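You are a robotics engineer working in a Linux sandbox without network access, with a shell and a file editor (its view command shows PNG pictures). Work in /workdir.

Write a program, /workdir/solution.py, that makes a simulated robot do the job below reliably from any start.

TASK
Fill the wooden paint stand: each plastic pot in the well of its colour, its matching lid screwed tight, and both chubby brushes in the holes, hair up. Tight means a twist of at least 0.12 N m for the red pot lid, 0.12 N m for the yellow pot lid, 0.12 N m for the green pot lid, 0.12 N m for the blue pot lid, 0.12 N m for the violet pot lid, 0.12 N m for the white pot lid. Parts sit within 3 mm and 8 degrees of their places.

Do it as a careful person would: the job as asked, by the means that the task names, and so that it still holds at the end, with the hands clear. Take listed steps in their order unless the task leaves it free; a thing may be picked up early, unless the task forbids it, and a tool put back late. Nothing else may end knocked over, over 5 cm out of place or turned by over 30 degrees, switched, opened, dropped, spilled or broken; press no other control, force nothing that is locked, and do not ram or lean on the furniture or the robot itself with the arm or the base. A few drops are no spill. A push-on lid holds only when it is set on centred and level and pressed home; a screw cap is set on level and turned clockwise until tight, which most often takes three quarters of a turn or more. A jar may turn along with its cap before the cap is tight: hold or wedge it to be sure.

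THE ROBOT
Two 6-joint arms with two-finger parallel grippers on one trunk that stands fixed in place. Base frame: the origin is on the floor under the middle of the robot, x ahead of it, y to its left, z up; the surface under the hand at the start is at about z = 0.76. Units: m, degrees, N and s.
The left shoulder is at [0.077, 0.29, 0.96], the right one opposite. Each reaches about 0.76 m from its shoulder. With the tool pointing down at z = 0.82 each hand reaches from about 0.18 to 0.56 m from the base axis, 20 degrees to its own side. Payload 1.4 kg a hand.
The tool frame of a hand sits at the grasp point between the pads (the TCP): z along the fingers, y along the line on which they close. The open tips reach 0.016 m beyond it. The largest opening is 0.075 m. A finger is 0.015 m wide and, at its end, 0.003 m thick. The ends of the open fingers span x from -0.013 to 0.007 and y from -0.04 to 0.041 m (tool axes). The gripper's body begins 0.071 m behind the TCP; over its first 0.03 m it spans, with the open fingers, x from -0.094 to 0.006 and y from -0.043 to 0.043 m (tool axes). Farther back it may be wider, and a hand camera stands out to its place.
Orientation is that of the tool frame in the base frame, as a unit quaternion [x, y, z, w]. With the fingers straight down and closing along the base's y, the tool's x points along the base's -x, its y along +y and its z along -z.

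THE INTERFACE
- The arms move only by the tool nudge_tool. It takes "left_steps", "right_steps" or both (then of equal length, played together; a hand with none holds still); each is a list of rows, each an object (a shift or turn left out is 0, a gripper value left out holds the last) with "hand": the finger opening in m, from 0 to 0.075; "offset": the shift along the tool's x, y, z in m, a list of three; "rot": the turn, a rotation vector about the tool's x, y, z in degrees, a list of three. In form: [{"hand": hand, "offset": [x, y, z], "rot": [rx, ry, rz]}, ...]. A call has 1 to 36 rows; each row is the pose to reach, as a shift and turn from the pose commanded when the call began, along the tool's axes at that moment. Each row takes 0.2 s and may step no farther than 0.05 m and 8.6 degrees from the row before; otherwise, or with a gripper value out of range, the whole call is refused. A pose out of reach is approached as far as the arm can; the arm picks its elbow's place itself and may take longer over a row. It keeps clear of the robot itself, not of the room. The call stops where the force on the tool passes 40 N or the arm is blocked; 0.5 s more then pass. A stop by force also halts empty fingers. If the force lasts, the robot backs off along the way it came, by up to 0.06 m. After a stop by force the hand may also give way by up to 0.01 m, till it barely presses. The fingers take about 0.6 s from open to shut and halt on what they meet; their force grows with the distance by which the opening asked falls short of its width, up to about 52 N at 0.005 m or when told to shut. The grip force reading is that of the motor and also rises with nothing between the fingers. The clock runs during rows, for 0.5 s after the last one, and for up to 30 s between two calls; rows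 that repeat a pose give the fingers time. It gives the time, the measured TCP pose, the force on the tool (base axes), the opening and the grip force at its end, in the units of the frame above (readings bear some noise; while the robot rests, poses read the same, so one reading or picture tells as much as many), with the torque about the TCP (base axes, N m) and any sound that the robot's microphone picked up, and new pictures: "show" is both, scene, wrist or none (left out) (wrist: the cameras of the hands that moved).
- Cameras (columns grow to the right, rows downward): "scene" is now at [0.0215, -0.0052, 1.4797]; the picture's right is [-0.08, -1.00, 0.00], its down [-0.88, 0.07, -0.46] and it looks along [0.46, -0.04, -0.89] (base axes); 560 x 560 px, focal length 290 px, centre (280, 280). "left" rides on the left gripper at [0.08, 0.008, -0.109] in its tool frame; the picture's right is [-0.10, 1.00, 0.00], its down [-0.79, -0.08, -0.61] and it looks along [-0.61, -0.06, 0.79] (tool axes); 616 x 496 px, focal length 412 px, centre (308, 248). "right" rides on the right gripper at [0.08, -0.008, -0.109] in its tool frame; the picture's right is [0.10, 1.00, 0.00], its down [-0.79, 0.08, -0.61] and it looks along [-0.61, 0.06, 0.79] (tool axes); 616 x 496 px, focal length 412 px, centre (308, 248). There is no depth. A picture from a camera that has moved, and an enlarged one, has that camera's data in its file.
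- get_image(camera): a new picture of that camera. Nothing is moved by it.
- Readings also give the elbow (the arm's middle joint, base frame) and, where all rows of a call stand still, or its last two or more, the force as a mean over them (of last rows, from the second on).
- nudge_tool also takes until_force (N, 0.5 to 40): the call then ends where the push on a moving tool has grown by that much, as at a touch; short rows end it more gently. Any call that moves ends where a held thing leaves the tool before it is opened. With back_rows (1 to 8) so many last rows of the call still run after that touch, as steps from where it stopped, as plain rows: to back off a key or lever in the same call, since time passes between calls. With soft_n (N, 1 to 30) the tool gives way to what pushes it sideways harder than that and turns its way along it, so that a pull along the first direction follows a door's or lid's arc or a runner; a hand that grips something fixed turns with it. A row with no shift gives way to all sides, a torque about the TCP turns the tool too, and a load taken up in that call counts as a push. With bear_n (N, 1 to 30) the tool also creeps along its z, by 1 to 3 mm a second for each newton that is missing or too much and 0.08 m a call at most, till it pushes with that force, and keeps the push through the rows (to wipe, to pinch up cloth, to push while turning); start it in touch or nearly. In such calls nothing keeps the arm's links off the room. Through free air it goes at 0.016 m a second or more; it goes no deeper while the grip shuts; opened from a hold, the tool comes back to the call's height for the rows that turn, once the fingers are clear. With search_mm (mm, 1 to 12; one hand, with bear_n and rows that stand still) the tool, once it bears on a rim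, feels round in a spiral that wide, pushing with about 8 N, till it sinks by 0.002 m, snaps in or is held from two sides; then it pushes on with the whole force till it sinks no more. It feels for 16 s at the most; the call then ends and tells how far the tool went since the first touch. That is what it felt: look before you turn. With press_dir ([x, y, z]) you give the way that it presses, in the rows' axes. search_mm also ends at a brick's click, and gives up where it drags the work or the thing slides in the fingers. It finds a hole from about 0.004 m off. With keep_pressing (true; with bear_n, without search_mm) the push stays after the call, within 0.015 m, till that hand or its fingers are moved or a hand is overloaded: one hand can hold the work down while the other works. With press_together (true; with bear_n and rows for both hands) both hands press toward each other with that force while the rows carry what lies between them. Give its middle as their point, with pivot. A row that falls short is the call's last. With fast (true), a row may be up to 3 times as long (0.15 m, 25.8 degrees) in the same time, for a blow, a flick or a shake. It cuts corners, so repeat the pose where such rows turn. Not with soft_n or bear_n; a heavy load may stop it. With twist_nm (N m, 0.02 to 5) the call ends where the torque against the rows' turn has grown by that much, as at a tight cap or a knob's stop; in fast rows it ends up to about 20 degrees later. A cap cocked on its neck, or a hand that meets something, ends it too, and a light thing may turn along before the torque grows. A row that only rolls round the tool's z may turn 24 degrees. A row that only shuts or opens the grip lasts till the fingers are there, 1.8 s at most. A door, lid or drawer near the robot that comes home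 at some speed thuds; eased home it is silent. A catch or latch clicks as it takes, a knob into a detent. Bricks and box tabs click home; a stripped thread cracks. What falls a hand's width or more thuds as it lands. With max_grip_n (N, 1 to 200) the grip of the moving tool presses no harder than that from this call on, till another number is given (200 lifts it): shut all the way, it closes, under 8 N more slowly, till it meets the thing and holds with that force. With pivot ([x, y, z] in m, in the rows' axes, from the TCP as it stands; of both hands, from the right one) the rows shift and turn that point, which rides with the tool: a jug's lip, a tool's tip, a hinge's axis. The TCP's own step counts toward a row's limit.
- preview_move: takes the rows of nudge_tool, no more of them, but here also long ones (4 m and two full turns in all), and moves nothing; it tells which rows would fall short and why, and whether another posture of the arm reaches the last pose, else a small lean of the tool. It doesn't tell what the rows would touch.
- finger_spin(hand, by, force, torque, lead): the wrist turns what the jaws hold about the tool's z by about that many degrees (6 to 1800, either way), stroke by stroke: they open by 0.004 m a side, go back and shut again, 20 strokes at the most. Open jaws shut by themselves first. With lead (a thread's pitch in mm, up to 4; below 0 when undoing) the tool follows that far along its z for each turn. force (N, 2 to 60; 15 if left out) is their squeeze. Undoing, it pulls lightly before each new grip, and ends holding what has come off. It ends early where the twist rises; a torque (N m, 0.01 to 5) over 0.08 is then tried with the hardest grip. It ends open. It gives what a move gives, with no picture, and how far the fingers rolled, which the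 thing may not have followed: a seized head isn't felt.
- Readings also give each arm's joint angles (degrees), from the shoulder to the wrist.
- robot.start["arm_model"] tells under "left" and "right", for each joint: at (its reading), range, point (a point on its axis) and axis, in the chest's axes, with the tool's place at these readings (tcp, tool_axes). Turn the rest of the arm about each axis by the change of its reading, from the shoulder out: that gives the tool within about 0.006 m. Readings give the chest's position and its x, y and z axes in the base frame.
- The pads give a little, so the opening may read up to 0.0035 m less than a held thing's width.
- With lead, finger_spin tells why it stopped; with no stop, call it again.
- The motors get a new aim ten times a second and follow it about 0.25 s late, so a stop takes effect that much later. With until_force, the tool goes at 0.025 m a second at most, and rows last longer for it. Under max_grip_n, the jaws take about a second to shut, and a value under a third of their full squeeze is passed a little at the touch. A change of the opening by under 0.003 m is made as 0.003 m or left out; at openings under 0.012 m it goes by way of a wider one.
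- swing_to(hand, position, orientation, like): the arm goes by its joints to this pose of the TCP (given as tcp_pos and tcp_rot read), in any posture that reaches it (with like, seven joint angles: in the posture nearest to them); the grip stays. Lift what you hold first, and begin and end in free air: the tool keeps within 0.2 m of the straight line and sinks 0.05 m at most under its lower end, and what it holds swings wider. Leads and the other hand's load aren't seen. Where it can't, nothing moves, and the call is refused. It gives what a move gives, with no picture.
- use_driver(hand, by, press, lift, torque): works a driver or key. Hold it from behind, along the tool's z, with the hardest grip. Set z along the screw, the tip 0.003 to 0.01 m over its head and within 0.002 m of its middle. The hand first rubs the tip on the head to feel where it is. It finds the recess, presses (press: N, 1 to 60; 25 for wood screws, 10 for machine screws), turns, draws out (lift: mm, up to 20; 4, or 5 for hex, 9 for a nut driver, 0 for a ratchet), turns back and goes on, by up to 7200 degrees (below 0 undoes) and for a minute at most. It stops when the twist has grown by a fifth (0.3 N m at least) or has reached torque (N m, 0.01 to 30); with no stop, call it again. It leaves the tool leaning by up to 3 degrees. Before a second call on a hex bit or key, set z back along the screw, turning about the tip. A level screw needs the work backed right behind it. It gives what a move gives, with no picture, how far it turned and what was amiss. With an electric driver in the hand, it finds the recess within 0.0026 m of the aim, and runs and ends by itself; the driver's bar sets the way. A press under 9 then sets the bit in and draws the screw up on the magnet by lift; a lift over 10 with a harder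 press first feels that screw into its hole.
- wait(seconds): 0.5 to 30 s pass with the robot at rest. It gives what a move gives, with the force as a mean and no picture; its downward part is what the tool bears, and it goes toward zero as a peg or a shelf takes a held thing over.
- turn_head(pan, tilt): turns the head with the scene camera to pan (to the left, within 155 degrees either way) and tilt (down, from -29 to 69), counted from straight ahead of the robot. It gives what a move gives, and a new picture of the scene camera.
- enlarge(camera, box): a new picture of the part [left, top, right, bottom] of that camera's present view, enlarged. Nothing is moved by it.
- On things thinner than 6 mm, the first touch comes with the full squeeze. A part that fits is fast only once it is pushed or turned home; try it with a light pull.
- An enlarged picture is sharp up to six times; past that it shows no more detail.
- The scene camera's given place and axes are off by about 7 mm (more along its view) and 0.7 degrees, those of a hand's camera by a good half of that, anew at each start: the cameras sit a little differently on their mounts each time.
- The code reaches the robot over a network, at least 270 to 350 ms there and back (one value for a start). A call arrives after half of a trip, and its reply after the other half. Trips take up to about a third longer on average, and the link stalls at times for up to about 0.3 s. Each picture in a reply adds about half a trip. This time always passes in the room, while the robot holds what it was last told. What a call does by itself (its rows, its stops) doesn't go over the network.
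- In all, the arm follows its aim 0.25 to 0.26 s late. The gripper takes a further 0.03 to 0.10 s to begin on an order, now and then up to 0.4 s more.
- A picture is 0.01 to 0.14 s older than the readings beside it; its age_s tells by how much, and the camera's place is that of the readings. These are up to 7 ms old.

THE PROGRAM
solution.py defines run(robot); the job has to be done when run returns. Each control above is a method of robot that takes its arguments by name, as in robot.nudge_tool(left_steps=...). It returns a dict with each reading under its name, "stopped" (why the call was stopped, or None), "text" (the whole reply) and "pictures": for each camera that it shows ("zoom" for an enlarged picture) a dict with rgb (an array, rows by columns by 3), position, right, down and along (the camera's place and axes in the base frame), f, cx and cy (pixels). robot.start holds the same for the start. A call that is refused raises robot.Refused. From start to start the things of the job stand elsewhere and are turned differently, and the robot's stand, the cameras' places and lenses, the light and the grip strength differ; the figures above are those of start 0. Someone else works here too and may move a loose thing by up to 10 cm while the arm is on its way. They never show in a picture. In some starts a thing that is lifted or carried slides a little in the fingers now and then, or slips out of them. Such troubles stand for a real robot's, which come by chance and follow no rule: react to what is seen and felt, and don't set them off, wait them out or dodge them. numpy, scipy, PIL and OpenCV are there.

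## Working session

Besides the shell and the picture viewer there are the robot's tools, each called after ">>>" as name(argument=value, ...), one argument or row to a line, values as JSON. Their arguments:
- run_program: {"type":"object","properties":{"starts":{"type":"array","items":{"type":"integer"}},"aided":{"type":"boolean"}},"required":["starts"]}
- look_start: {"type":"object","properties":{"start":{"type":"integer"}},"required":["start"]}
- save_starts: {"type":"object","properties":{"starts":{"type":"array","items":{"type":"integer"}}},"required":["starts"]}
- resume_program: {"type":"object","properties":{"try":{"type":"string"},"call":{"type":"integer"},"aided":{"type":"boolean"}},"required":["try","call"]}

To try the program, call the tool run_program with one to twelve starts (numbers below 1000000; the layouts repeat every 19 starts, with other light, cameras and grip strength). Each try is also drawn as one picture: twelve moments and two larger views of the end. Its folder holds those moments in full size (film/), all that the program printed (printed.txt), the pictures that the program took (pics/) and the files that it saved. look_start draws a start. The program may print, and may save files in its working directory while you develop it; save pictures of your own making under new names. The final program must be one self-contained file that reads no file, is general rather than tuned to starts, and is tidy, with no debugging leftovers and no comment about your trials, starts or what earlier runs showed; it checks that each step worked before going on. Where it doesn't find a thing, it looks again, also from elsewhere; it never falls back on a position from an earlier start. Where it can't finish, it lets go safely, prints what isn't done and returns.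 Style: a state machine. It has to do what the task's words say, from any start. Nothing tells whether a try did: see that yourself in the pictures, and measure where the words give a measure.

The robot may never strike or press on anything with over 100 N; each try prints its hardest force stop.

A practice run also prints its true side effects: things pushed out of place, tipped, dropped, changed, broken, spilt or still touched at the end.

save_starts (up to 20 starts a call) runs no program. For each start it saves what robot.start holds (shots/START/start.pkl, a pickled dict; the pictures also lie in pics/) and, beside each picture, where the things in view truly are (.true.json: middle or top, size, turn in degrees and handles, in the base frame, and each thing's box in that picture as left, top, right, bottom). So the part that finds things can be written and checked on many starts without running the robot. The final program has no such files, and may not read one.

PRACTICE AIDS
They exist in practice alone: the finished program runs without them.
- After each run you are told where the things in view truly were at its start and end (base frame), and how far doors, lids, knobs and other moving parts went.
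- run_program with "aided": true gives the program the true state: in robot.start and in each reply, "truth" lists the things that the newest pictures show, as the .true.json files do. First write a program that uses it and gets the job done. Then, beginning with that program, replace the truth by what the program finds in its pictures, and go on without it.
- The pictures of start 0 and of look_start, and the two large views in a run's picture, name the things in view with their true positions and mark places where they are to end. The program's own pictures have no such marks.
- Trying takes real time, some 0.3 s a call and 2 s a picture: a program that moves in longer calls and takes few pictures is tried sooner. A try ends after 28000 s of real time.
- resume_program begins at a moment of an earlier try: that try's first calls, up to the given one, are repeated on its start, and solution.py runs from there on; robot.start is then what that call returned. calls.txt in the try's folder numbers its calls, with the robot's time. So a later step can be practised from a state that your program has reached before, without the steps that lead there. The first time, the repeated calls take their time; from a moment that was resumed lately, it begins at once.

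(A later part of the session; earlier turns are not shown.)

```bash
cd /workdir; cat geo.py plan.py
```

```text
from collections import Counter
from copy import copy
from itertools import combinations, product

import cv2
import numpy as np
from numpy.lib.stride_tricks import sliding_window_view
from scipy.ndimage import maximum_filter
from scipy.optimize import least_squares
from scipy.spatial import ConvexHull
from scipy.spatial.transform import Rotation

# ---------------------------------------------------------------- geometry

X, Y, Z = np.eye(3)
DOWN = np.diag([-1.0, 1.0, -1.0])


def norm(v):
    return np.linalg.norm(v, axis=-1)


def unit(v):
    return v / np.maximum(norm(v), 1e-12)[..., None]


def angle(a, b):
    return np.degrees(np.arccos(np.clip((unit(a) * unit(b)).sum(-1), -1, 1)))


def ramp(x, zero, one):
    return np.clip((x - zero) / (one - zero), 0, 1)


def turn(vector):
    """Rotation matrix, or a stack of them, for a rotation vector."""
    vector = np.asarray(vector, float)
    return Rotation.from_rotvec(vector.reshape(-1, 3)).as_matrix().reshape(vector.shape + (3,))


def pose(rotation=np.eye(3), position=(0, 0, 0)):
    rotation, position = np.asarray(rotation), np.asarray(position)
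    T = np.zeros(np.broadcast_shapes(rotation.shape[:-2], position.shape[:-1]) + (4, 4))
    T[..., :3, :3], T[..., :3, 3], T[..., 3, 3] = rotation, position, 1
    return T


def shift(position):
    return pose(position=position)


def spin(degrees, axis=Z):
    return pose(turn(np.radians(degrees)[..., None] * axis))


def inv(T):
    return np.linalg.inv(T)


def apply(T, points):
    """Points moved by a pose, or by each of a stack of poses."""
    points = np.asarray(points)
    moved = np.atleast_2d(points) @ np.swapaxes(T[..., :3, :3], -1, -2) + T[..., None, :3, 3]
    return moved if points.ndim > 1 else moved[..., 0, :]


def twist(x):
    """Pose for a shift and a rotation vector."""
    return pose(turn(x[..., 3:6]), x[..., :3])


def untwist(T):
    return np.concatenate([T[..., :3, 3], Rotation.from_matrix(T[..., :3, :3]).as_rotvec()], -1)


def along(axis, position):
    """A pose at a position whose z is the given axis."""
    axis = unit(np.asarray(axis, float))
    y = unit(np.cross(axis, np.where(np.abs(axis[..., :1]) < 0.9, X, Y)))
    return pose(np.stack([np.cross(y, axis), y, axis], -1), position)


def aligned(T, goal):
    """The goal, spun about its z so as to differ least from T."""
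    R = goal[:3, :3].T @ T[:3, :3]
    return goal @ spin(np.degrees(np.arctan2(R[1, 0] - R[0, 1], R[0, 0] + R[1, 1])))


def line(A, B, step):
    """Poses on the straight way from A to B, at most a step apart."""
    way = untwist(inv(A) @ B)
    count = int(max(norm(way[:3]) / step, np.degrees(norm(way[3:])) / min(7, 500 * step))) + 1
    return A @ twist(np.linspace(0, 1, count + 1)[1:, None] * way)


def box(low, high):
    return np.array(list(product(*zip(low, high))))


def circle(radius, height=0.0, count=48):
    a = np.arange(count) * 2 * np.pi / count
    return np.stack([radius * np.cos(a), radius * np.sin(a), height + 0 * a], -1)


def directions(tilts, step):
    """Axes at these tilts from upright, about a step in degrees apart."""
    return np.vstack([circle(np.sin(tilt), np.cos(tilt), max(1, round(360 / step * np.sin(tilt)))) for tilt in np.radians(tilts)])


# ---------------------------------------------------------------- arm model

SHOULDER_OUT, UPPER_ARM, FOREARM, WRIST = 0.02, 0.264, 0.2523, 0.0739
FOREARM_BEND = np.radians(13.76)
WRIST_TO_TCP = np.array([0.044, 0, 0.1664])
JOINT_LOW = np.radians([-130, -80, 28, -87, -81, -117])
JOINT_HIGH = np.radians([130, 115, 170, 87, 81, 117])


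def links(q):
    """Elbow, wrist and tool for joint angles, seen from the arm's root."""
    yaw = turn(q[..., :1] * Z)
    pitches = np.cumsum(q[..., 1:4], -1) - [0, FOREARM_BEND, 0]
    upper, fore, hand = (yaw @ turn(pitches[..., i, None] * Y) for i in range(3))
    elbow = SHOULDER_OUT * yaw[..., 0] + UPPER_ARM * upper[..., 2]
    wrist = elbow + FOREARM * fore[..., 2]
    tool = hand @ turn(q[..., 4:5] * X) @ turn(q[..., 5:] * Z)
    return elbow, wrist, pose(tool, wrist + WRIST * hand[..., 2] + tool @ WRIST_TO_TCP)


def joint_angles(T):
    """Joint angles for a tool pose seen from the arm's root; the elbow is up, and stretches no farther than it may."""
    centre = T[..., :3, 3] - T[..., :3, :3] @ WRIST_TO_TCP
    yaw = np.arctan2(centre[..., 1], centre[..., 0])
    R = turn(-yaw[..., None] * Z) @ T[..., :3, :3]
    pitch = np.arctan2(R[..., 0, 2], R[..., 2, 2]) % (2 * np.pi)
    side = -np.arcsin(np.clip(R[..., 1, 2], -1, 1))
    roll = np.arctan2(R[..., 1, 0], R[..., 1, 1])
    out = norm(centre[..., :2]) - SHOULDER_OUT - WRIST * np.sin(pitch)
    up = centre[..., 2] - WRIST * np.cos(pitch)
    bend = np.arccos(np.clip((out**2 + up**2 - UPPER_ARM**2 - FOREARM**2) / (2 * UPPER_ARM * FOREARM), -1, 1))
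    bend = np.maximum(bend, JOINT_LOW[2] - FOREARM_BEND)
    lift = np.arctan2(out, up) - np.arctan2(FOREARM * np.sin(bend), UPPER_ARM + FOREARM * np.cos(bend))
    elbow = bend + FOREARM_BEND
    return np.stack([yaw, lift, elbow, pitch - lift - elbow, side, roll], -1)


class ArmModel:
    """Where the tool truly is for a reading: root, joint, sag and camera-mount errors, learnt from pictures."""

    MEAN = np.r_[np.zeros(12), np.radians([0.03, 0.05, 0.4, 0.4]), np.zeros(6)]
    SPREAD = np.r_[[0.01] * 3, np.radians([1, 1, 1, 0.7, 1.2, 1.5, 2.5, 2.5, 2.5]),
                   np.radians([0.05, 0.15, 0.3, 0.4]), [0.004] * 3, np.radians([0.35] * 3)]

    def __init__(self, root, mount):
        self.root, self.nominal_mount = shift(root), mount
        self.errors = self.MEAN

    @property
    def mount(self):
        return self.nominal_mount @ twist(self.errors[16:])

    def bend(self, q):
        """How far the joints truly stand from their readings."""
        elbow, wrist, tool = links(q)
        hand = apply(tool, [-0.04, 0, -0.11])
        radial = turn(q[..., :1] * Z)[..., 0]
        e, w, h = ((p * radial).sum(-1) for p in (elbow, wrist, hand))
        sideways = -np.cross(radial, hand)[..., 2] * np.cos(q[..., 1:4].sum(-1))
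        load = [0 * e, 11 * e + 13 * w + 11 * h, 13 * (w - e) + 11 * (h - e), 11 * (h - w), 7 * sideways, 0 * e]
        return self.errors[6:12] + np.stack(load, -1) * np.r_[0, self.errors[12:16], 0]

    def joints_read(self, read):
        return joint_angles(inv(self.root) @ read)

    def read(self, q):
        return self.root @ links(q)[2]

    def true(self, q):
        return self.root @ twist(self.errors[:6]) @ links(q + self.bend(q))[2]

    def joints(self, true):
        """The joint readings at which the tool has this true pose."""
        q = joint_angles(inv(self.root @ twist(self.errors[:6])) @ true)
        return q - self.bend(q - self.errors[6:12])

    def margin(self, true):
        """Degrees to the nearest joint limit, leaving the sag aside."""
        q = joint_angles(inv(self.root @ twist(self.errors[:6])) @ true) - self.errors[6:12]
        return np.degrees(np.minimum(q - JOINT_LOW, JOINT_HIGH - q).min(-1))

    def learn(self, q, cameras):
        """Fits the errors to true camera poses at joint readings; gives the worst miss in metres."""
        weight = 1 / np.r_[[0.0006] * 3, np.radians([0.12] * 3)]

        def misses(errors):
            self.errors = errors
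            return untwist(self.nominal_mount @ inv(cameras) @ self.true(q) @ self.mount @ inv(self.nominal_mount))

        def misfit(errors):
            return np.r_[(misses(errors) * weight).ravel(), (errors - self.MEAN) / self.SPREAD]

        best = least_squares(misfit, self.errors, x_scale=self.SPREAD, loss='soft_l1', f_scale=3, max_nfev=10).x
        return norm(misses(best)[:, :3]).max()
from geo import *

# ---------------------------------------------------------------- the things, in the frame that the stand sets

TABLE, BOARD, ON_RESTS, STAND_TOP = 0.76, 0.768, 0.784, 0.788
STAND_HALF = np.array([0.075, 0.125])
WELLS = {'red': (0.045, 0.087), 'green': (0.045, 0.022), 'violet': (0.045, -0.043),
         'yellow': (-0.026, 0.087), 'blue': (-0.026, 0.022), 'white': (-0.026, -0.043)}
HOLES = [(0.04, -0.1), (-0.03, -0.1)]
WELL_DEPTH, HOLE_DEPTH = 0.013, 0.022

# Radius and ends along the axis, which points to the mouth, the lid's top or the hair. A jar is a pot with its lid.
SIZES = {'pot': (0.018, -0.019, 0.019), 'lid': (0.0185, -0.006, 0.006),
         'jar': (0.0185, -0.019, 0.021), 'brush': (0.006, -0.078, 0.078)}
FERRULE = 0.041


class Thing:
    def __init__(self, kind, colour, place):
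        self.kind, self.colour, self.pose = kind, colour, place

    def __str__(self):
        return f'{self.colour} {self.kind}'

    @property
    def radius(self):
        return SIZES[self.kind][0]

    @property
    def opening(self):
        """How wide the fingers open for it."""
        return 2 * self.radius + 0.016

    @property
    def mark(self):
        """The point by which it is spotted."""
        return apply(self.pose, FERRULE * Z * (self.kind == 'brush'))

    def outline(self):
        """Points on its surface, in its own frame."""
        radius, low, high = SIZES[self.kind]
        return np.vstack([circle(radius, z, 8) for z in np.linspace(low, high, int((high - low) / 0.015) + 2)])

    def bottom(self):
        return apply(self.pose, self.outline())[:, 2].min()

    def distance(self, points):
        radius, low, high = SIZES[self.kind]
        p = apply(inv(self.pose), points)
        return np.maximum(norm(p[..., :2]) - radius, np.abs(p[..., 2] - (low + high) / 2) - (high - low) / 2)


class Solid:
    """A convex obstacle given by its corners."""

    def __init__(self, corners):
        self.corners = corners
        self.planes = np.unique(ConvexHull(corners).equations.round(6), axis=0)

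    def distance(self, points):
        return (points @ self.planes[:, :3].T + self.planes[:, 3]).max(-1)


def hand_parts(opening):
    """Corners of the convex parts of a hand in its tool frame, the fingers first."""
    def section(side, z, back, thickness):
        return [(x, side * (opening / 2 + y), z) for x in (back, 0.006) for y in (0, thickness)]

    levels = [(0.016, -0.006, 0.003), (-0.02, -0.041, 0.009), (-0.071, -0.097, 0.028)]
    fingers = [np.array(section(side, *a) + section(side, *b)) for a, b in zip(levels, levels[1:]) for side in (1, -1)]
    return fingers + [box((-0.097, -0.045, -0.105), (0.008, 0.045, -0.071)),
                      box((-0.08, -0.036, -0.21), (-0.008, 0.036, -0.105)),
                      box((0.008, -0.014, -0.125), (0.07, 0.014, -0.1)),
                      box((0.07, -0.022, -0.136), (0.104, 0.022, -0.1))]


def filled(corners, step):
    """Points on and in a convex part."""
    return np.vstack([np.linspace(a, b, int(norm(a - b) / step) + 2) for a, b in combinations(corners, 2)])


def hand_outline(opening):
    """Points on and in a hand, in its tool frame."""
    points = np.vstack([filled(part, 0.014) for part in hand_parts(opening)])
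    corners = np.vstack(hand_parts(opening))
    return np.vstack([corners, points[np.unique(np.round(points / 0.014), axis=0, return_index=True)[1]]])


def clearance(tools, outline, obstacles, floor=TABLE, enough=0.02):
    """For each tool pose, how far the outline stays from the floor and the obstacles."""
    gap = np.minimum((tools[:, 2, :3] @ outline.T).min(1) + tools[:, 2, 3] - floor, enough)
    free = np.flatnonzero(gap > 0)
    points = apply(tools[free], outline).reshape(-1, 3)
    owner = np.repeat(free, len(outline))
    hulls = [o.corners if isinstance(o, Solid) else apply(o.pose, o.outline()) for o in obstacles]
    low = points[:, 2] < max([hull[:, 2].max() for hull in hulls], default=0) + enough
    points, owner = points[low], owner[low]
    for obstacle, hull in zip(obstacles, hulls):
        near = ((points > hull.min(0) - enough) & (points < hull.max(0) + enough)).all(1)
        np.minimum.at(gap, owner[near], obstacle.distance(points[near]))
    return gap


# ---------------------------------------------------------------- grasps

APPROACH, HOVER = 0.06, 0.045
SPINS = spin(np.arange(0, 360, 10.0))


def make_grasps(kind, places):
    """Tool poses in a thing's frame, up to a spin about its axis, and their merits.

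    They lean every way from the axis, at places given as (height on the axis, distance ahead of the TCP, merit).
    """
    tools, merits = [], []
    palm = [Solid(part) for part in hand_parts(0)[4:]]
    outline = Thing(kind, None, None).outline()
    for lean, (height, ahead, merit) in product(np.arange(-180, 180, 7.5), places):
        tool = pose(DOWN, height * Z) @ spin(lean, Y) @ shift(-ahead * Z)
        if min(part.distance(apply(inv(tool), outline)).min() for part in palm) > 0.008:
            tools.append(tool)
            merits.append(merit - 0.3 * abs(np.sin(np.radians(lean))) * (kind != 'brush'))
    return np.array(tools), np.array(merits)


GRASPS = {
    'pot': make_grasps('pot', [(-0.008, 0.008, -0.1), (-0.002, 0.008, 0)]),
    'lid': make_grasps('lid', [(h, 0.01, -30 * abs(h - 0.002)) for h in (-0.002, 0, 0.002, 0.004)]),
    'jar': make_grasps('jar', [(-0.008, 0.008, -0.1), (0.015, 0.009, 0)]),
    'brush': make_grasps('brush', [(h, a, -20 * abs(a - 0.006) - 5 * abs(h))
                                   for h in (-0.04, -0.02, 0, 0.042) for a in (0.006, 0.012)]),
}


def rate(model, tools, opening, obstacles, floor):
    """Merit of working at each tool pose: room at the joints and around the hand; -inf where there is none."""
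    shape, tools = tools.shape[:-2], tools.reshape(-1, 4, 4)
    merits = np.full(len(tools), -np.inf)
    keep = np.flatnonzero(model.margin(tools) > 2)
    back = tools[keep] @ shift(-APPROACH * Z)
    margin = np.min([model.margin(T) for T in (tools[keep], back, shift(HOVER * Z) @ tools[keep])], 0)
    keep, back, margin = keep[margin > 2], back[margin > 2], margin[margin > 2]
    outline = hand_outline(opening)
    gap = clearance(tools[keep], outline, [], floor)
    keep, back, margin = keep[gap > 0], back[gap > 0], margin[gap > 0]
    tips = outline[:, 2] > 0.008
    gap = np.min([clearance(T, outline[~tips], obstacles, floor) for T in (tools[keep], back)], 0)
    tip_gap = clearance(tools[keep], outline[tips], obstacles, floor - 0.002)
    merit = ramp(margin, 0, 12) + ramp(gap, 0, 0.008) + 0.5 * ramp(tip_gap, 0, 0.004)
    merits[keep] = np.where((gap > 0.002) & (tip_gap > 0.001), merit, -np.inf)
    return merits.reshape(shape)
```

```bash
cd /workdir; cat hand.py dbg.py
```

```text
from plan import *

# ---------------------------------------------------------------- arms

STROKE_STEP = 6.0
WRIST_FROM_TOOL = np.array([-0.044, 0, -0.24])
ARM_STIFFNESS, WRIST_STIFFNESS = 300, 9


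class Trouble(Exception):
    """A step did not work."""


def camera_pose(picture):
    axes = np.array([picture['right'], picture['down'], picture['along']]).T
    return pose(Rotation.from_matrix(axes).as_matrix(), picture['position'])


class Arm:
    """One arm, moved in true poses of its tool."""

    def __init__(self, robot, side, readings):
        self.robot, self.side, self.readings = robot, side, readings
        self.sign = 1 if side == 'left' else -1
        self.command = self.read
        self.model = ArmModel([0.06, 0.3 * self.sign, 0.96], inv(self.read) @ camera_pose(robot.start['pictures'][side]))
        self.rest = joint_angles(pose(DOWN, [0.27, 0, 0.04])) + np.radians([72 * self.sign, 0, 0, 0, 0, 0])
        self.lag = np.zeros(6)
        self.load = self.grip = None

    @property
    def read(self):
        return pose(Rotation.from_quat(self.readings[self.side + '_tcp_rot']).as_matrix(), self.readings[self.side + '_tcp_pos'])

    @property
    def joints(self):
        return self.model.joints_read(self.read)

    @property
    def tool(self):
        return self.model.true(self.joints)

    @property
    def aim(self):
        return self.model.true(self.model.joints_read(self.command))

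    @property
    def camera(self):
        return self.tool @ self.model.mount

    @property
    def opening(self):
        return self.readings[self.side + '_grip_width']

    @property
    def torque(self):
        return np.dot(self.readings[self.side + '_moment'], self.read[:3, 2])

    @property
    def load_pose(self):
        return self.tool @ self.grip

    def outline(self):
        """Points on the hand and its load, in the tool frame."""
        load = [apply(self.grip, self.load.outline())] if self.load else []
        return np.vstack([hand_outline(self.opening), *load])

    def parts(self):
        """Corners of the convex parts of the hand and the arm."""
        joints = [*apply(self.model.root, [0 * Z, *links(self.joints)[:2]]), apply(self.tool, WRIST_FROM_TOOL + 0.04 * Z)]
        ball = 0.048 * directions([0, 60, 120, 180], 60)
        return [apply(self.tool, part) for part in hand_parts(self.opening)] + [np.r_[a + ball, b + ball] for a, b in zip(joints, joints[1:])]

    def nudge(self, rows):
        """After a stop, or a row out of reach, the robot counts from where the tool has got to."""
        reply = self.robot.nudge_tool(**{self.side + '_steps': rows})
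        self.readings.update(reply)
        if reply['stopped'] or 'out of reach' in reply['text']:
            self.command = self.read
            raise Trouble(f"the {self.side} arm {reply['stopped'] or 'fell short'}")

    def go(self, path):
        """Goes through true poses, a row for each."""
        aims = [self.command]
        for aim in self.model.read(np.clip(self.model.joints(path), JOINT_LOW, JOINT_HIGH)):
            aims.extend(line(aims[-1], aim, 0.04))
        for first in range(1, len(aims), 24):
            part = np.array(aims[first:first + 24])
            ways, self.command = untwist(inv(self.command) @ part), part[-1]
            self.nudge([{'offset': way[:3].tolist(), 'rot': np.degrees(way[3:]).tolist()} for way in ways])

    def move(self, goal, step=0.015):
        self.go(line(self.aim, goal, step))

    def glide(self, goal, stage=0.01):
        """Goes straight to a pose in short stages, aiming off by as much as the joints have been lagging."""
        way = line(self.tool, goal, stage / 2)
        for part in np.array_split(way, (len(way) + 1) // 2):
            lag = self.model.joints_read(self.command) - self.joints
            self.lag = 0.7 * lag + 0.3 * self.lag
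            self.go(self.model.true(self.model.joints(part) + self.lag))

    def press(self, depth):
        """Aims lower by a depth, slowly; the soft joints turn that into about 0.3 N a millimetre."""
        self.move(shift(-depth * Z) @ self.aim, 0.0025)

    def bear(self, aim, forces):
        """Aims off from a pose by as much as the arm and the wrist give way when the load bears with each of some forces."""
        wrist = apply(aim, WRIST_FROM_TOOL)
        bends = turn(np.cross(self.load_pose[:3, 3] - wrist, forces) / WRIST_STIFFNESS)
        self.go(pose(bends, wrist + forces / ARM_STIFFNESS) @ shift(-wrist) @ aim)

    def way_to(self, goal, obstacles, must=False):
        """The lowest way to a pose that clears the obstacles; else None or, if it must be, the best one."""
        outline, start = self.outline(), self.aim

        def gaps(poses):
            return np.minimum(*(clearance(shift(-sag * Z) @ poses, outline, obstacles) for sag in (0, 0.008)))

        def reached(poses):
            return np.clip(self.model.joints(poses), JOINT_LOW, JOINT_HIGH)

        def way(height):
            def raised(T):
                return shift(np.maximum(0, height - apply(T, outline)[..., 2].min(-1))[..., None] * Z) @ T

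            a, b = reached(raised(start)), reached(raised(goal))
            across = self.model.true(np.linspace(a, b, int(np.degrees(np.abs(b - a).max()) / 4) + 2))
            return self.model.true(reached(np.vstack([line(start, raised(start), 0.02), raised(across),
                                                      line(raised(goal), goal, 0.02)])))

        ends = gaps(np.array([start, goal]))
        wanted = min(0.012, ends.min() - 0.001)
        short = norm(goal[:3, 3] - start[:3, 3]) < 0.08
        tried = []
        for height in [TABLE] * int(short) + [0.825, 0.86, 0.9, 0.94, 0.98]:
            path = way(height)
            tried.append((gaps(path).min(), path))
            if tried[-1][0] >= wanted:
                break
        gap, path = max(tried, key=lambda entry: entry[0])
        return path if must or gap > min(0, ends[0], max(ends[1], -0.002)) - 0.004 else None

    def travel(self, path):
        if path is None:
            raise Trouble(f'the {self.side} arm finds no free way')
        self.go(path)
        miss = untwist(inv(self.command) @ self.read)
        if norm(miss[:3]) > 0.03 or norm(miss[3:]) > 0.12:
            self.command = self.read
            raise Trouble(f'the {self.side} arm has not arrived')

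    def stroke(self, place, grasp, obstacles):
        """The longest run of clockwise spins of a place through which the hand can keep a grasp."""
        spins = spin(-np.arange(0, 720, STROKE_STEP))
        tools = place @ spins @ grasp
        barred = (self.model.margin(tools) < 5) | (clearance(tools, hand_outline(0.053), obstacles) < 0.004)
        runs = np.split(spins, np.flatnonzero(barred))
        return max((run[1:] for run in runs), key=len)

    def park(self, obstacles):
        if np.abs(self.joints - self.rest).max() > 0.1:
            self.travel(self.way_to(self.model.true(self.rest), obstacles, True))

    def settle(self):
        self.readings.update(self.robot.wait(seconds=0.5))

    def set_opening(self, opening):
        self.nudge([{'hand': opening}] * 2)

    def fits(self, thing):
        return 0.72 * 2 * thing.radius - 0.001 < self.opening < 2 * thing.radius + 0.002

    def check_grip(self, thing):
        if not self.fits(thing):
            raise Trouble(f'the {self.side} hand, {1000 * self.opening:.0f} mm open, does not hold the {thing}')

    def shut_on(self, thing):
        """Grips a thing, which the pads centre and square up between them."""
        self.set_opening(0)
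        self.check_grip(thing)
        seen = inv(self.tool) @ thing.pose
        self.load, self.grip = thing, along(seen[:3, 2] * [1, 0, 1], seen[:3, 3] * [1, 0, 1])

    def release(self):
        """Opens the hand and draws it back."""
        thing, self.load = self.load, None
        thing.pose = self.load_pose
        self.withdraw(thing.opening)

    def withdraw(self, opening):
        self.set_opening(opening)
        self.move(self.aim @ shift(-APPROACH * Z), 0.01)
from job import *
# ---- development harness (never part of the final program)
import pickle,time,os,glob,traceback
np.set_printoptions(precision=1,suppress=True,linewidth=170)
RESUME=PRE=None
import builtins
LOG=[]
def print(*a):
    LOG.append(' '.join(str(x) for x in a)); open('log.txt','a').write(LOG[-1]+'\n')
class Proxy:
    def __init__(s,robot,n=0): s.r=robot; s.n=n; s.start=robot.start; s.Refused=robot.Refused; s.truth={}; s.note(robot.start)
    def note(s,r):
        for t in r.get('truth',[]) or []:
            s.truth[t['name']+(str(t['centre']) if 'chubby' in t['name'] else '')]=dict(t,n=s.n)
    def __getattr__(s,k):
        f=getattr(s.r,k)
        def call(**kw):
            s.n+=1; r=f(**kw); s.note(r); s.last=r
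            odd=[l for l in r['text'].split('\n') if l.strip() and not l.startswith(('time:','left_','right_','chest','head pan','left joints allow','right joints allow'))]
            if odd and k not in('enlarge','get_image','turn_head'): print('  #%d SAYS'%s.n,k,' | '.join(odd)[:400])
            return r
        return call
def truth_of(P,th,kind=None):
    kind=kind or th.kind; name={'pot':'%s paint pot','jar':'%s paint pot','lid':'%s pot lid','brush':'%s paintbrush'}[kind]%th.colour
    c=[t for k,t in P.truth.items() if t['name']==name and t['n']>=P.n-1]
    return min(c,key=lambda t:norm(np.array(t['centre'])-th.pose[:3,3])) if c else None
def cmp(J,th):
    t=truth_of(J.robot,th)
    return 'm%.2f '%JOB[1]+('' if t is None else 'err %s tilt %.0f/%d'%((th.pose[:3,3]-t['centre']-J.off)*1e3,angle(th.pose[:3,2],Z),t['tilt']))
def wrap(name,after):
    f=getattr(Job,name)
    def g(J,*a,**k):
        r=f(J,*a,**k); after(J,r,*a); return r
    g.__name__=name; setattr(Job,name,g)
def gd(arm):
    g=arm.grip; return 'grip %s lean %.0f/%.1f w %.1f'%(g[:3,3]*1e3,np.degrees(np.arctan2(g[0,2],-g[2,2])),np.degrees(g[1,2]),arm.opening*1e3)
wrap('find_resting',lambda J,r,views,th:print('  #%d rest'%J.robot.n,th,len(views),'' if r else 'WEAK',th.pose[:3,3]*1e3,cmp(J,th)))
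wrap('find_held',lambda J,r,views,h,l:print('  #%d held'%J.robot.n,h.side,h.load,len(views),'' if r else 'WEAK','moved',(inv(h.tool)@h.load.pose-h.grip)[:3,3]*1e3,'%.1f deg'%angle(h.load.pose[:3,2],h.load_pose[:3,2]),cmp(J,h.load)))
wrap('take',lambda J,r,arm,th,*a:print('  #%d take'%J.robot.n,arm.side,th,r and gd(arm)))
wrap('anchor',lambda J,r,v:print('  #%d anchor FAILED'%J.robot.n) if r is None else print('  #%d anchor'%J.robot.n,(apply(r,J.table.stand[:3,3])-J.table.stand[:3,3])*1e3,np.degrees(untwist(r)[3:])))
wrap('insert',lambda J,r,arm,goal,d,n:print('  #%d INSERT'%J.robot.n,arm.side,arm.load,r,(arm.load_pose-goal)[:3,3]*1e3,'tilt %.1f'%angle(arm.load_pose[:3,2],Z),gd(arm),'beside',J.landed[:2]*1e3))
wrap('set_down',lambda J,r,arm,goal:print('  #%d down'%J.robot.n,arm.side,goal[:3,3]*1e3))
_view=Camera.view
def view(c,*a,**k):
    v=_view(c,*a,**k); v.n=c.robot.n
    VIEWS[v.n]=(v.camera.copy(),v.focal,v.centre,cv2.imencode('.png',(v.open*255).astype(np.uint8))[1],cv2.imencode('.jpg',(v.rgb[...,::-1]*255).round().clip(0,255).astype(np.uint8),[1,97,cv2.IMWRITE_JPEG_SAMPLING_FACTOR,cv2.IMWRITE_JPEG_SAMPLING_FACTOR_444])[1],[])
    return v
Camera.view=view
_fit=fit
def fit(views,looks,guess,*a,**k):
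    r=_fit(views,looks,guess,*a,**k)
    for v in views:
        if hasattr(v,'n'): VIEWS[v.n][5].append((getattr(looks,'of','stand'),r[0],r[1]))
    return r
CASES=[]
def log_case(name):
    f=globals()[name]
    def g(views,thing,*a):
        r=f(views,thing,*a); t=thing.pose is not None and truth_of(JOB[0].robot,thing)
        CASES.append((name,[v.n for v in views],[v.camera for v in views],(thing.kind,thing.colour,thing.pose),a,r,t and (np.array(t['centre'])+JOB[0].off,t['tilt']))); JOB[1]=r[1]; return r
    globals()[name]=g
JOB=[None,0]; log_case('find_again'); log_case('find_near')
_looks_of=looks_of
def looks_of(th):
    l=_looks_of(th); l.of=(th.kind,th.colour); return l
VIEWS={}
def snapshot(J,state):
    r=J.robot
    def pid(o):
        return 'robot' if o is r else None
    with open('state_%04d_%s.pkl'%(r.n,state.__name__),'wb') as f:
        arms=[{k:v for k,v in vars(a).items() if k not in('robot','model','load','readings')}|{'errors':a.model.errors,'mount':a.model.nominal_mount,'load':a.load and J.table.things().index(a.load)} for a in J.arms]
        T=J.table; th=T.things() if T else []
        pickle.dump(dict(state=state.__name__,n=r.n,arms=arms,off=J.off,readings={k:v for k,v in J.arms[0].readings.items() if k not in('pictures','truth')},
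          firsts={k:c.first for k,c in J.cameras.items()},gains={k:c.gains for k,c in J.cameras.items()},widths=J.widths,head=J.head,task=J.task if not isinstance(J.task,Thing) else th.index(J.task),
          table=T and dict(bench=T.bench,stand=T.stand,things=[(t.kind,t.colour,t.pose) for t in th]),
          cal=[a.side for a in J.calibrated],done=[th.index(t) for t in J.done],covered=J.covered,tight=J.tight),f)
def restore(robot,file):
    D=pickle.load(open(file,'rb')); P=Proxy(robot,D['n']); P.start=dict(D['readings'],pictures=D['firsts'])
    J=Job(P); T=J.table=Table(D['table']['bench']); T.stand=D['table']['stand']; th=[Thing(*t) for t in D['table']['things']]
    T.paints={c:[t for t in th if t.colour==c] for c in WELLS}; T.brushes=[t for t in th if t.kind=='brush']
    for a,d in zip(J.arms,D['arms']):
        a.model.errors,a.model.nominal_mount=d.pop('errors'),d.pop('mount'); l=d.pop('load'); vars(a).update(d); a.load=None if l is None else th[l]
    J.off,J.head,J.covered,J.tight=D['off'],D['head'],D['covered'],D['tight']; J.task=th[D['task']] if isinstance(D['task'],int) else D['task']
    [T.note(b,b.pose) for b in T.brushes if not any(a.load is b for a in J.arms)]
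    J.widths=D.get('widths',{'pot':[.0345],'lid':[.0356]})
    for k,g in D.get('gains',{}).items(): J.cameras[k].gains=g
    J.calibrated={a for a in J.arms if a.side in D['cal']}; J.done={th[i] for i in D['done']}
    return J,getattr(J,D['state'])
def run(robot):
    if RESUME: J,state=restore(robot,glob.glob(RESUME)[0])
    else: J=Job(Proxy(robot)); J.off=np.zeros(3); state=J.set_up
    JOB[0]=J
    JOB[0]=J; t0=time.time(); names=('set_up survey calibrate choose stage_pot set_lid screw_lid tighten_lid seat_jar plant_brush recover put_aside seek inspect_jar inspect_brush').split()
    for name in names:
        if not hasattr(Job,name): continue
        def make(f,name):
            def g(J):
                if name!='choose': snapshot(J,g); print('#%d %s %s t=%.0f real=%.0f'%(J.robot.n,name,J.task or '',J.arms[0].readings['time'],time.time()-t0))
                r=f(J)
                if name=='set_up':
                    t=J.robot.truth.get('paint stand'); s=J.table.stand[:3,3]
                    J.off=s-np.r_[t['centre'][:2] if t else (round((s[0]-.365)/.05)*.05+.365,round(s[1]/.05)*.05),.788]; print('  stand',s*1e3,'off',J.off*1e3)
                if name=='survey': print('  lost',[str(t) for t in J.table.things() if t.pose is None])
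                if STOP and STOP(J,name): return None
                return r
            g.__name__=name; return g
        setattr(Job,name,make(getattr(Job,name),name))
    try: J.run(getattr(J,(PRE and PRE(J) or state).__name__))
    except Exception: print(traceback.format_exc())
    finally:
        pickle.dump(VIEWS,open('views.pkl','wb')); pickle.dump(CASES,open('cases.pkl','wb'))
        print('END #%d t=%.0f real=%.0f done %d troubles %d'%(J.robot.n,J.arms[0].readings['time'],time.time()-t0,len(J.done),sum(J.troubles.values())))
        builtins.print('\n'.join([l[:110] if 'Traceback' not in l else l[-500:] for l in LOG if l.startswith(('only','trouble','Traceback','END'))][-6:]))
STOP=None

def brush_first(J,k=0):
    J.task=J.table.brushes[k]; J.survey(); return J.plant_brush

_release=Arm.release
def release(arm):
    th=arm.load; _release(arm)
    if th.kind in('brush','jar') and th.pose[0,3]>JOB[0].table.stand[0,3]-.07 and th.pose[2,3]<.86 and JOB[0].robot.truth:
        P=JOB[0].robot; P.get_image(camera=arm.side); t=truth_of(P,th)
        if t: print('  SEATED',th,'off',min([(t['centre']+JOB[0].off-h[:3,3])*1e3 for h in JOB[0].table.homes(th)],key=norm),'tilt',t['tilt'])
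Arm.release=release

_nudge=Arm.nudge
def nudge(arm,rows,**o):
    r=_nudge(arm,rows); d=untwist(inv(arm.command)@arm.read)
    if norm(d[:3])>(.04 if arm.load else .016) or norm(d[3:])>.1: print('  #%d LAG'%arm.robot.n,arm.side,'cmd',arm.command[:3,3]*1e3,'read',arm.read[:3,3]*1e3,'deg',np.degrees(d[3:]),'q',np.degrees(arm.joints))
    return r
Arm.nudge=nudge

wrap('meet',lambda J,r,g,*a:print('  #%d met at'%J.robot.n,(g.load_pose[:3,3]-J.table.bench[:3,3]*[1,0,0])*1e3,'axis',g.load_pose[:3,2]))
```

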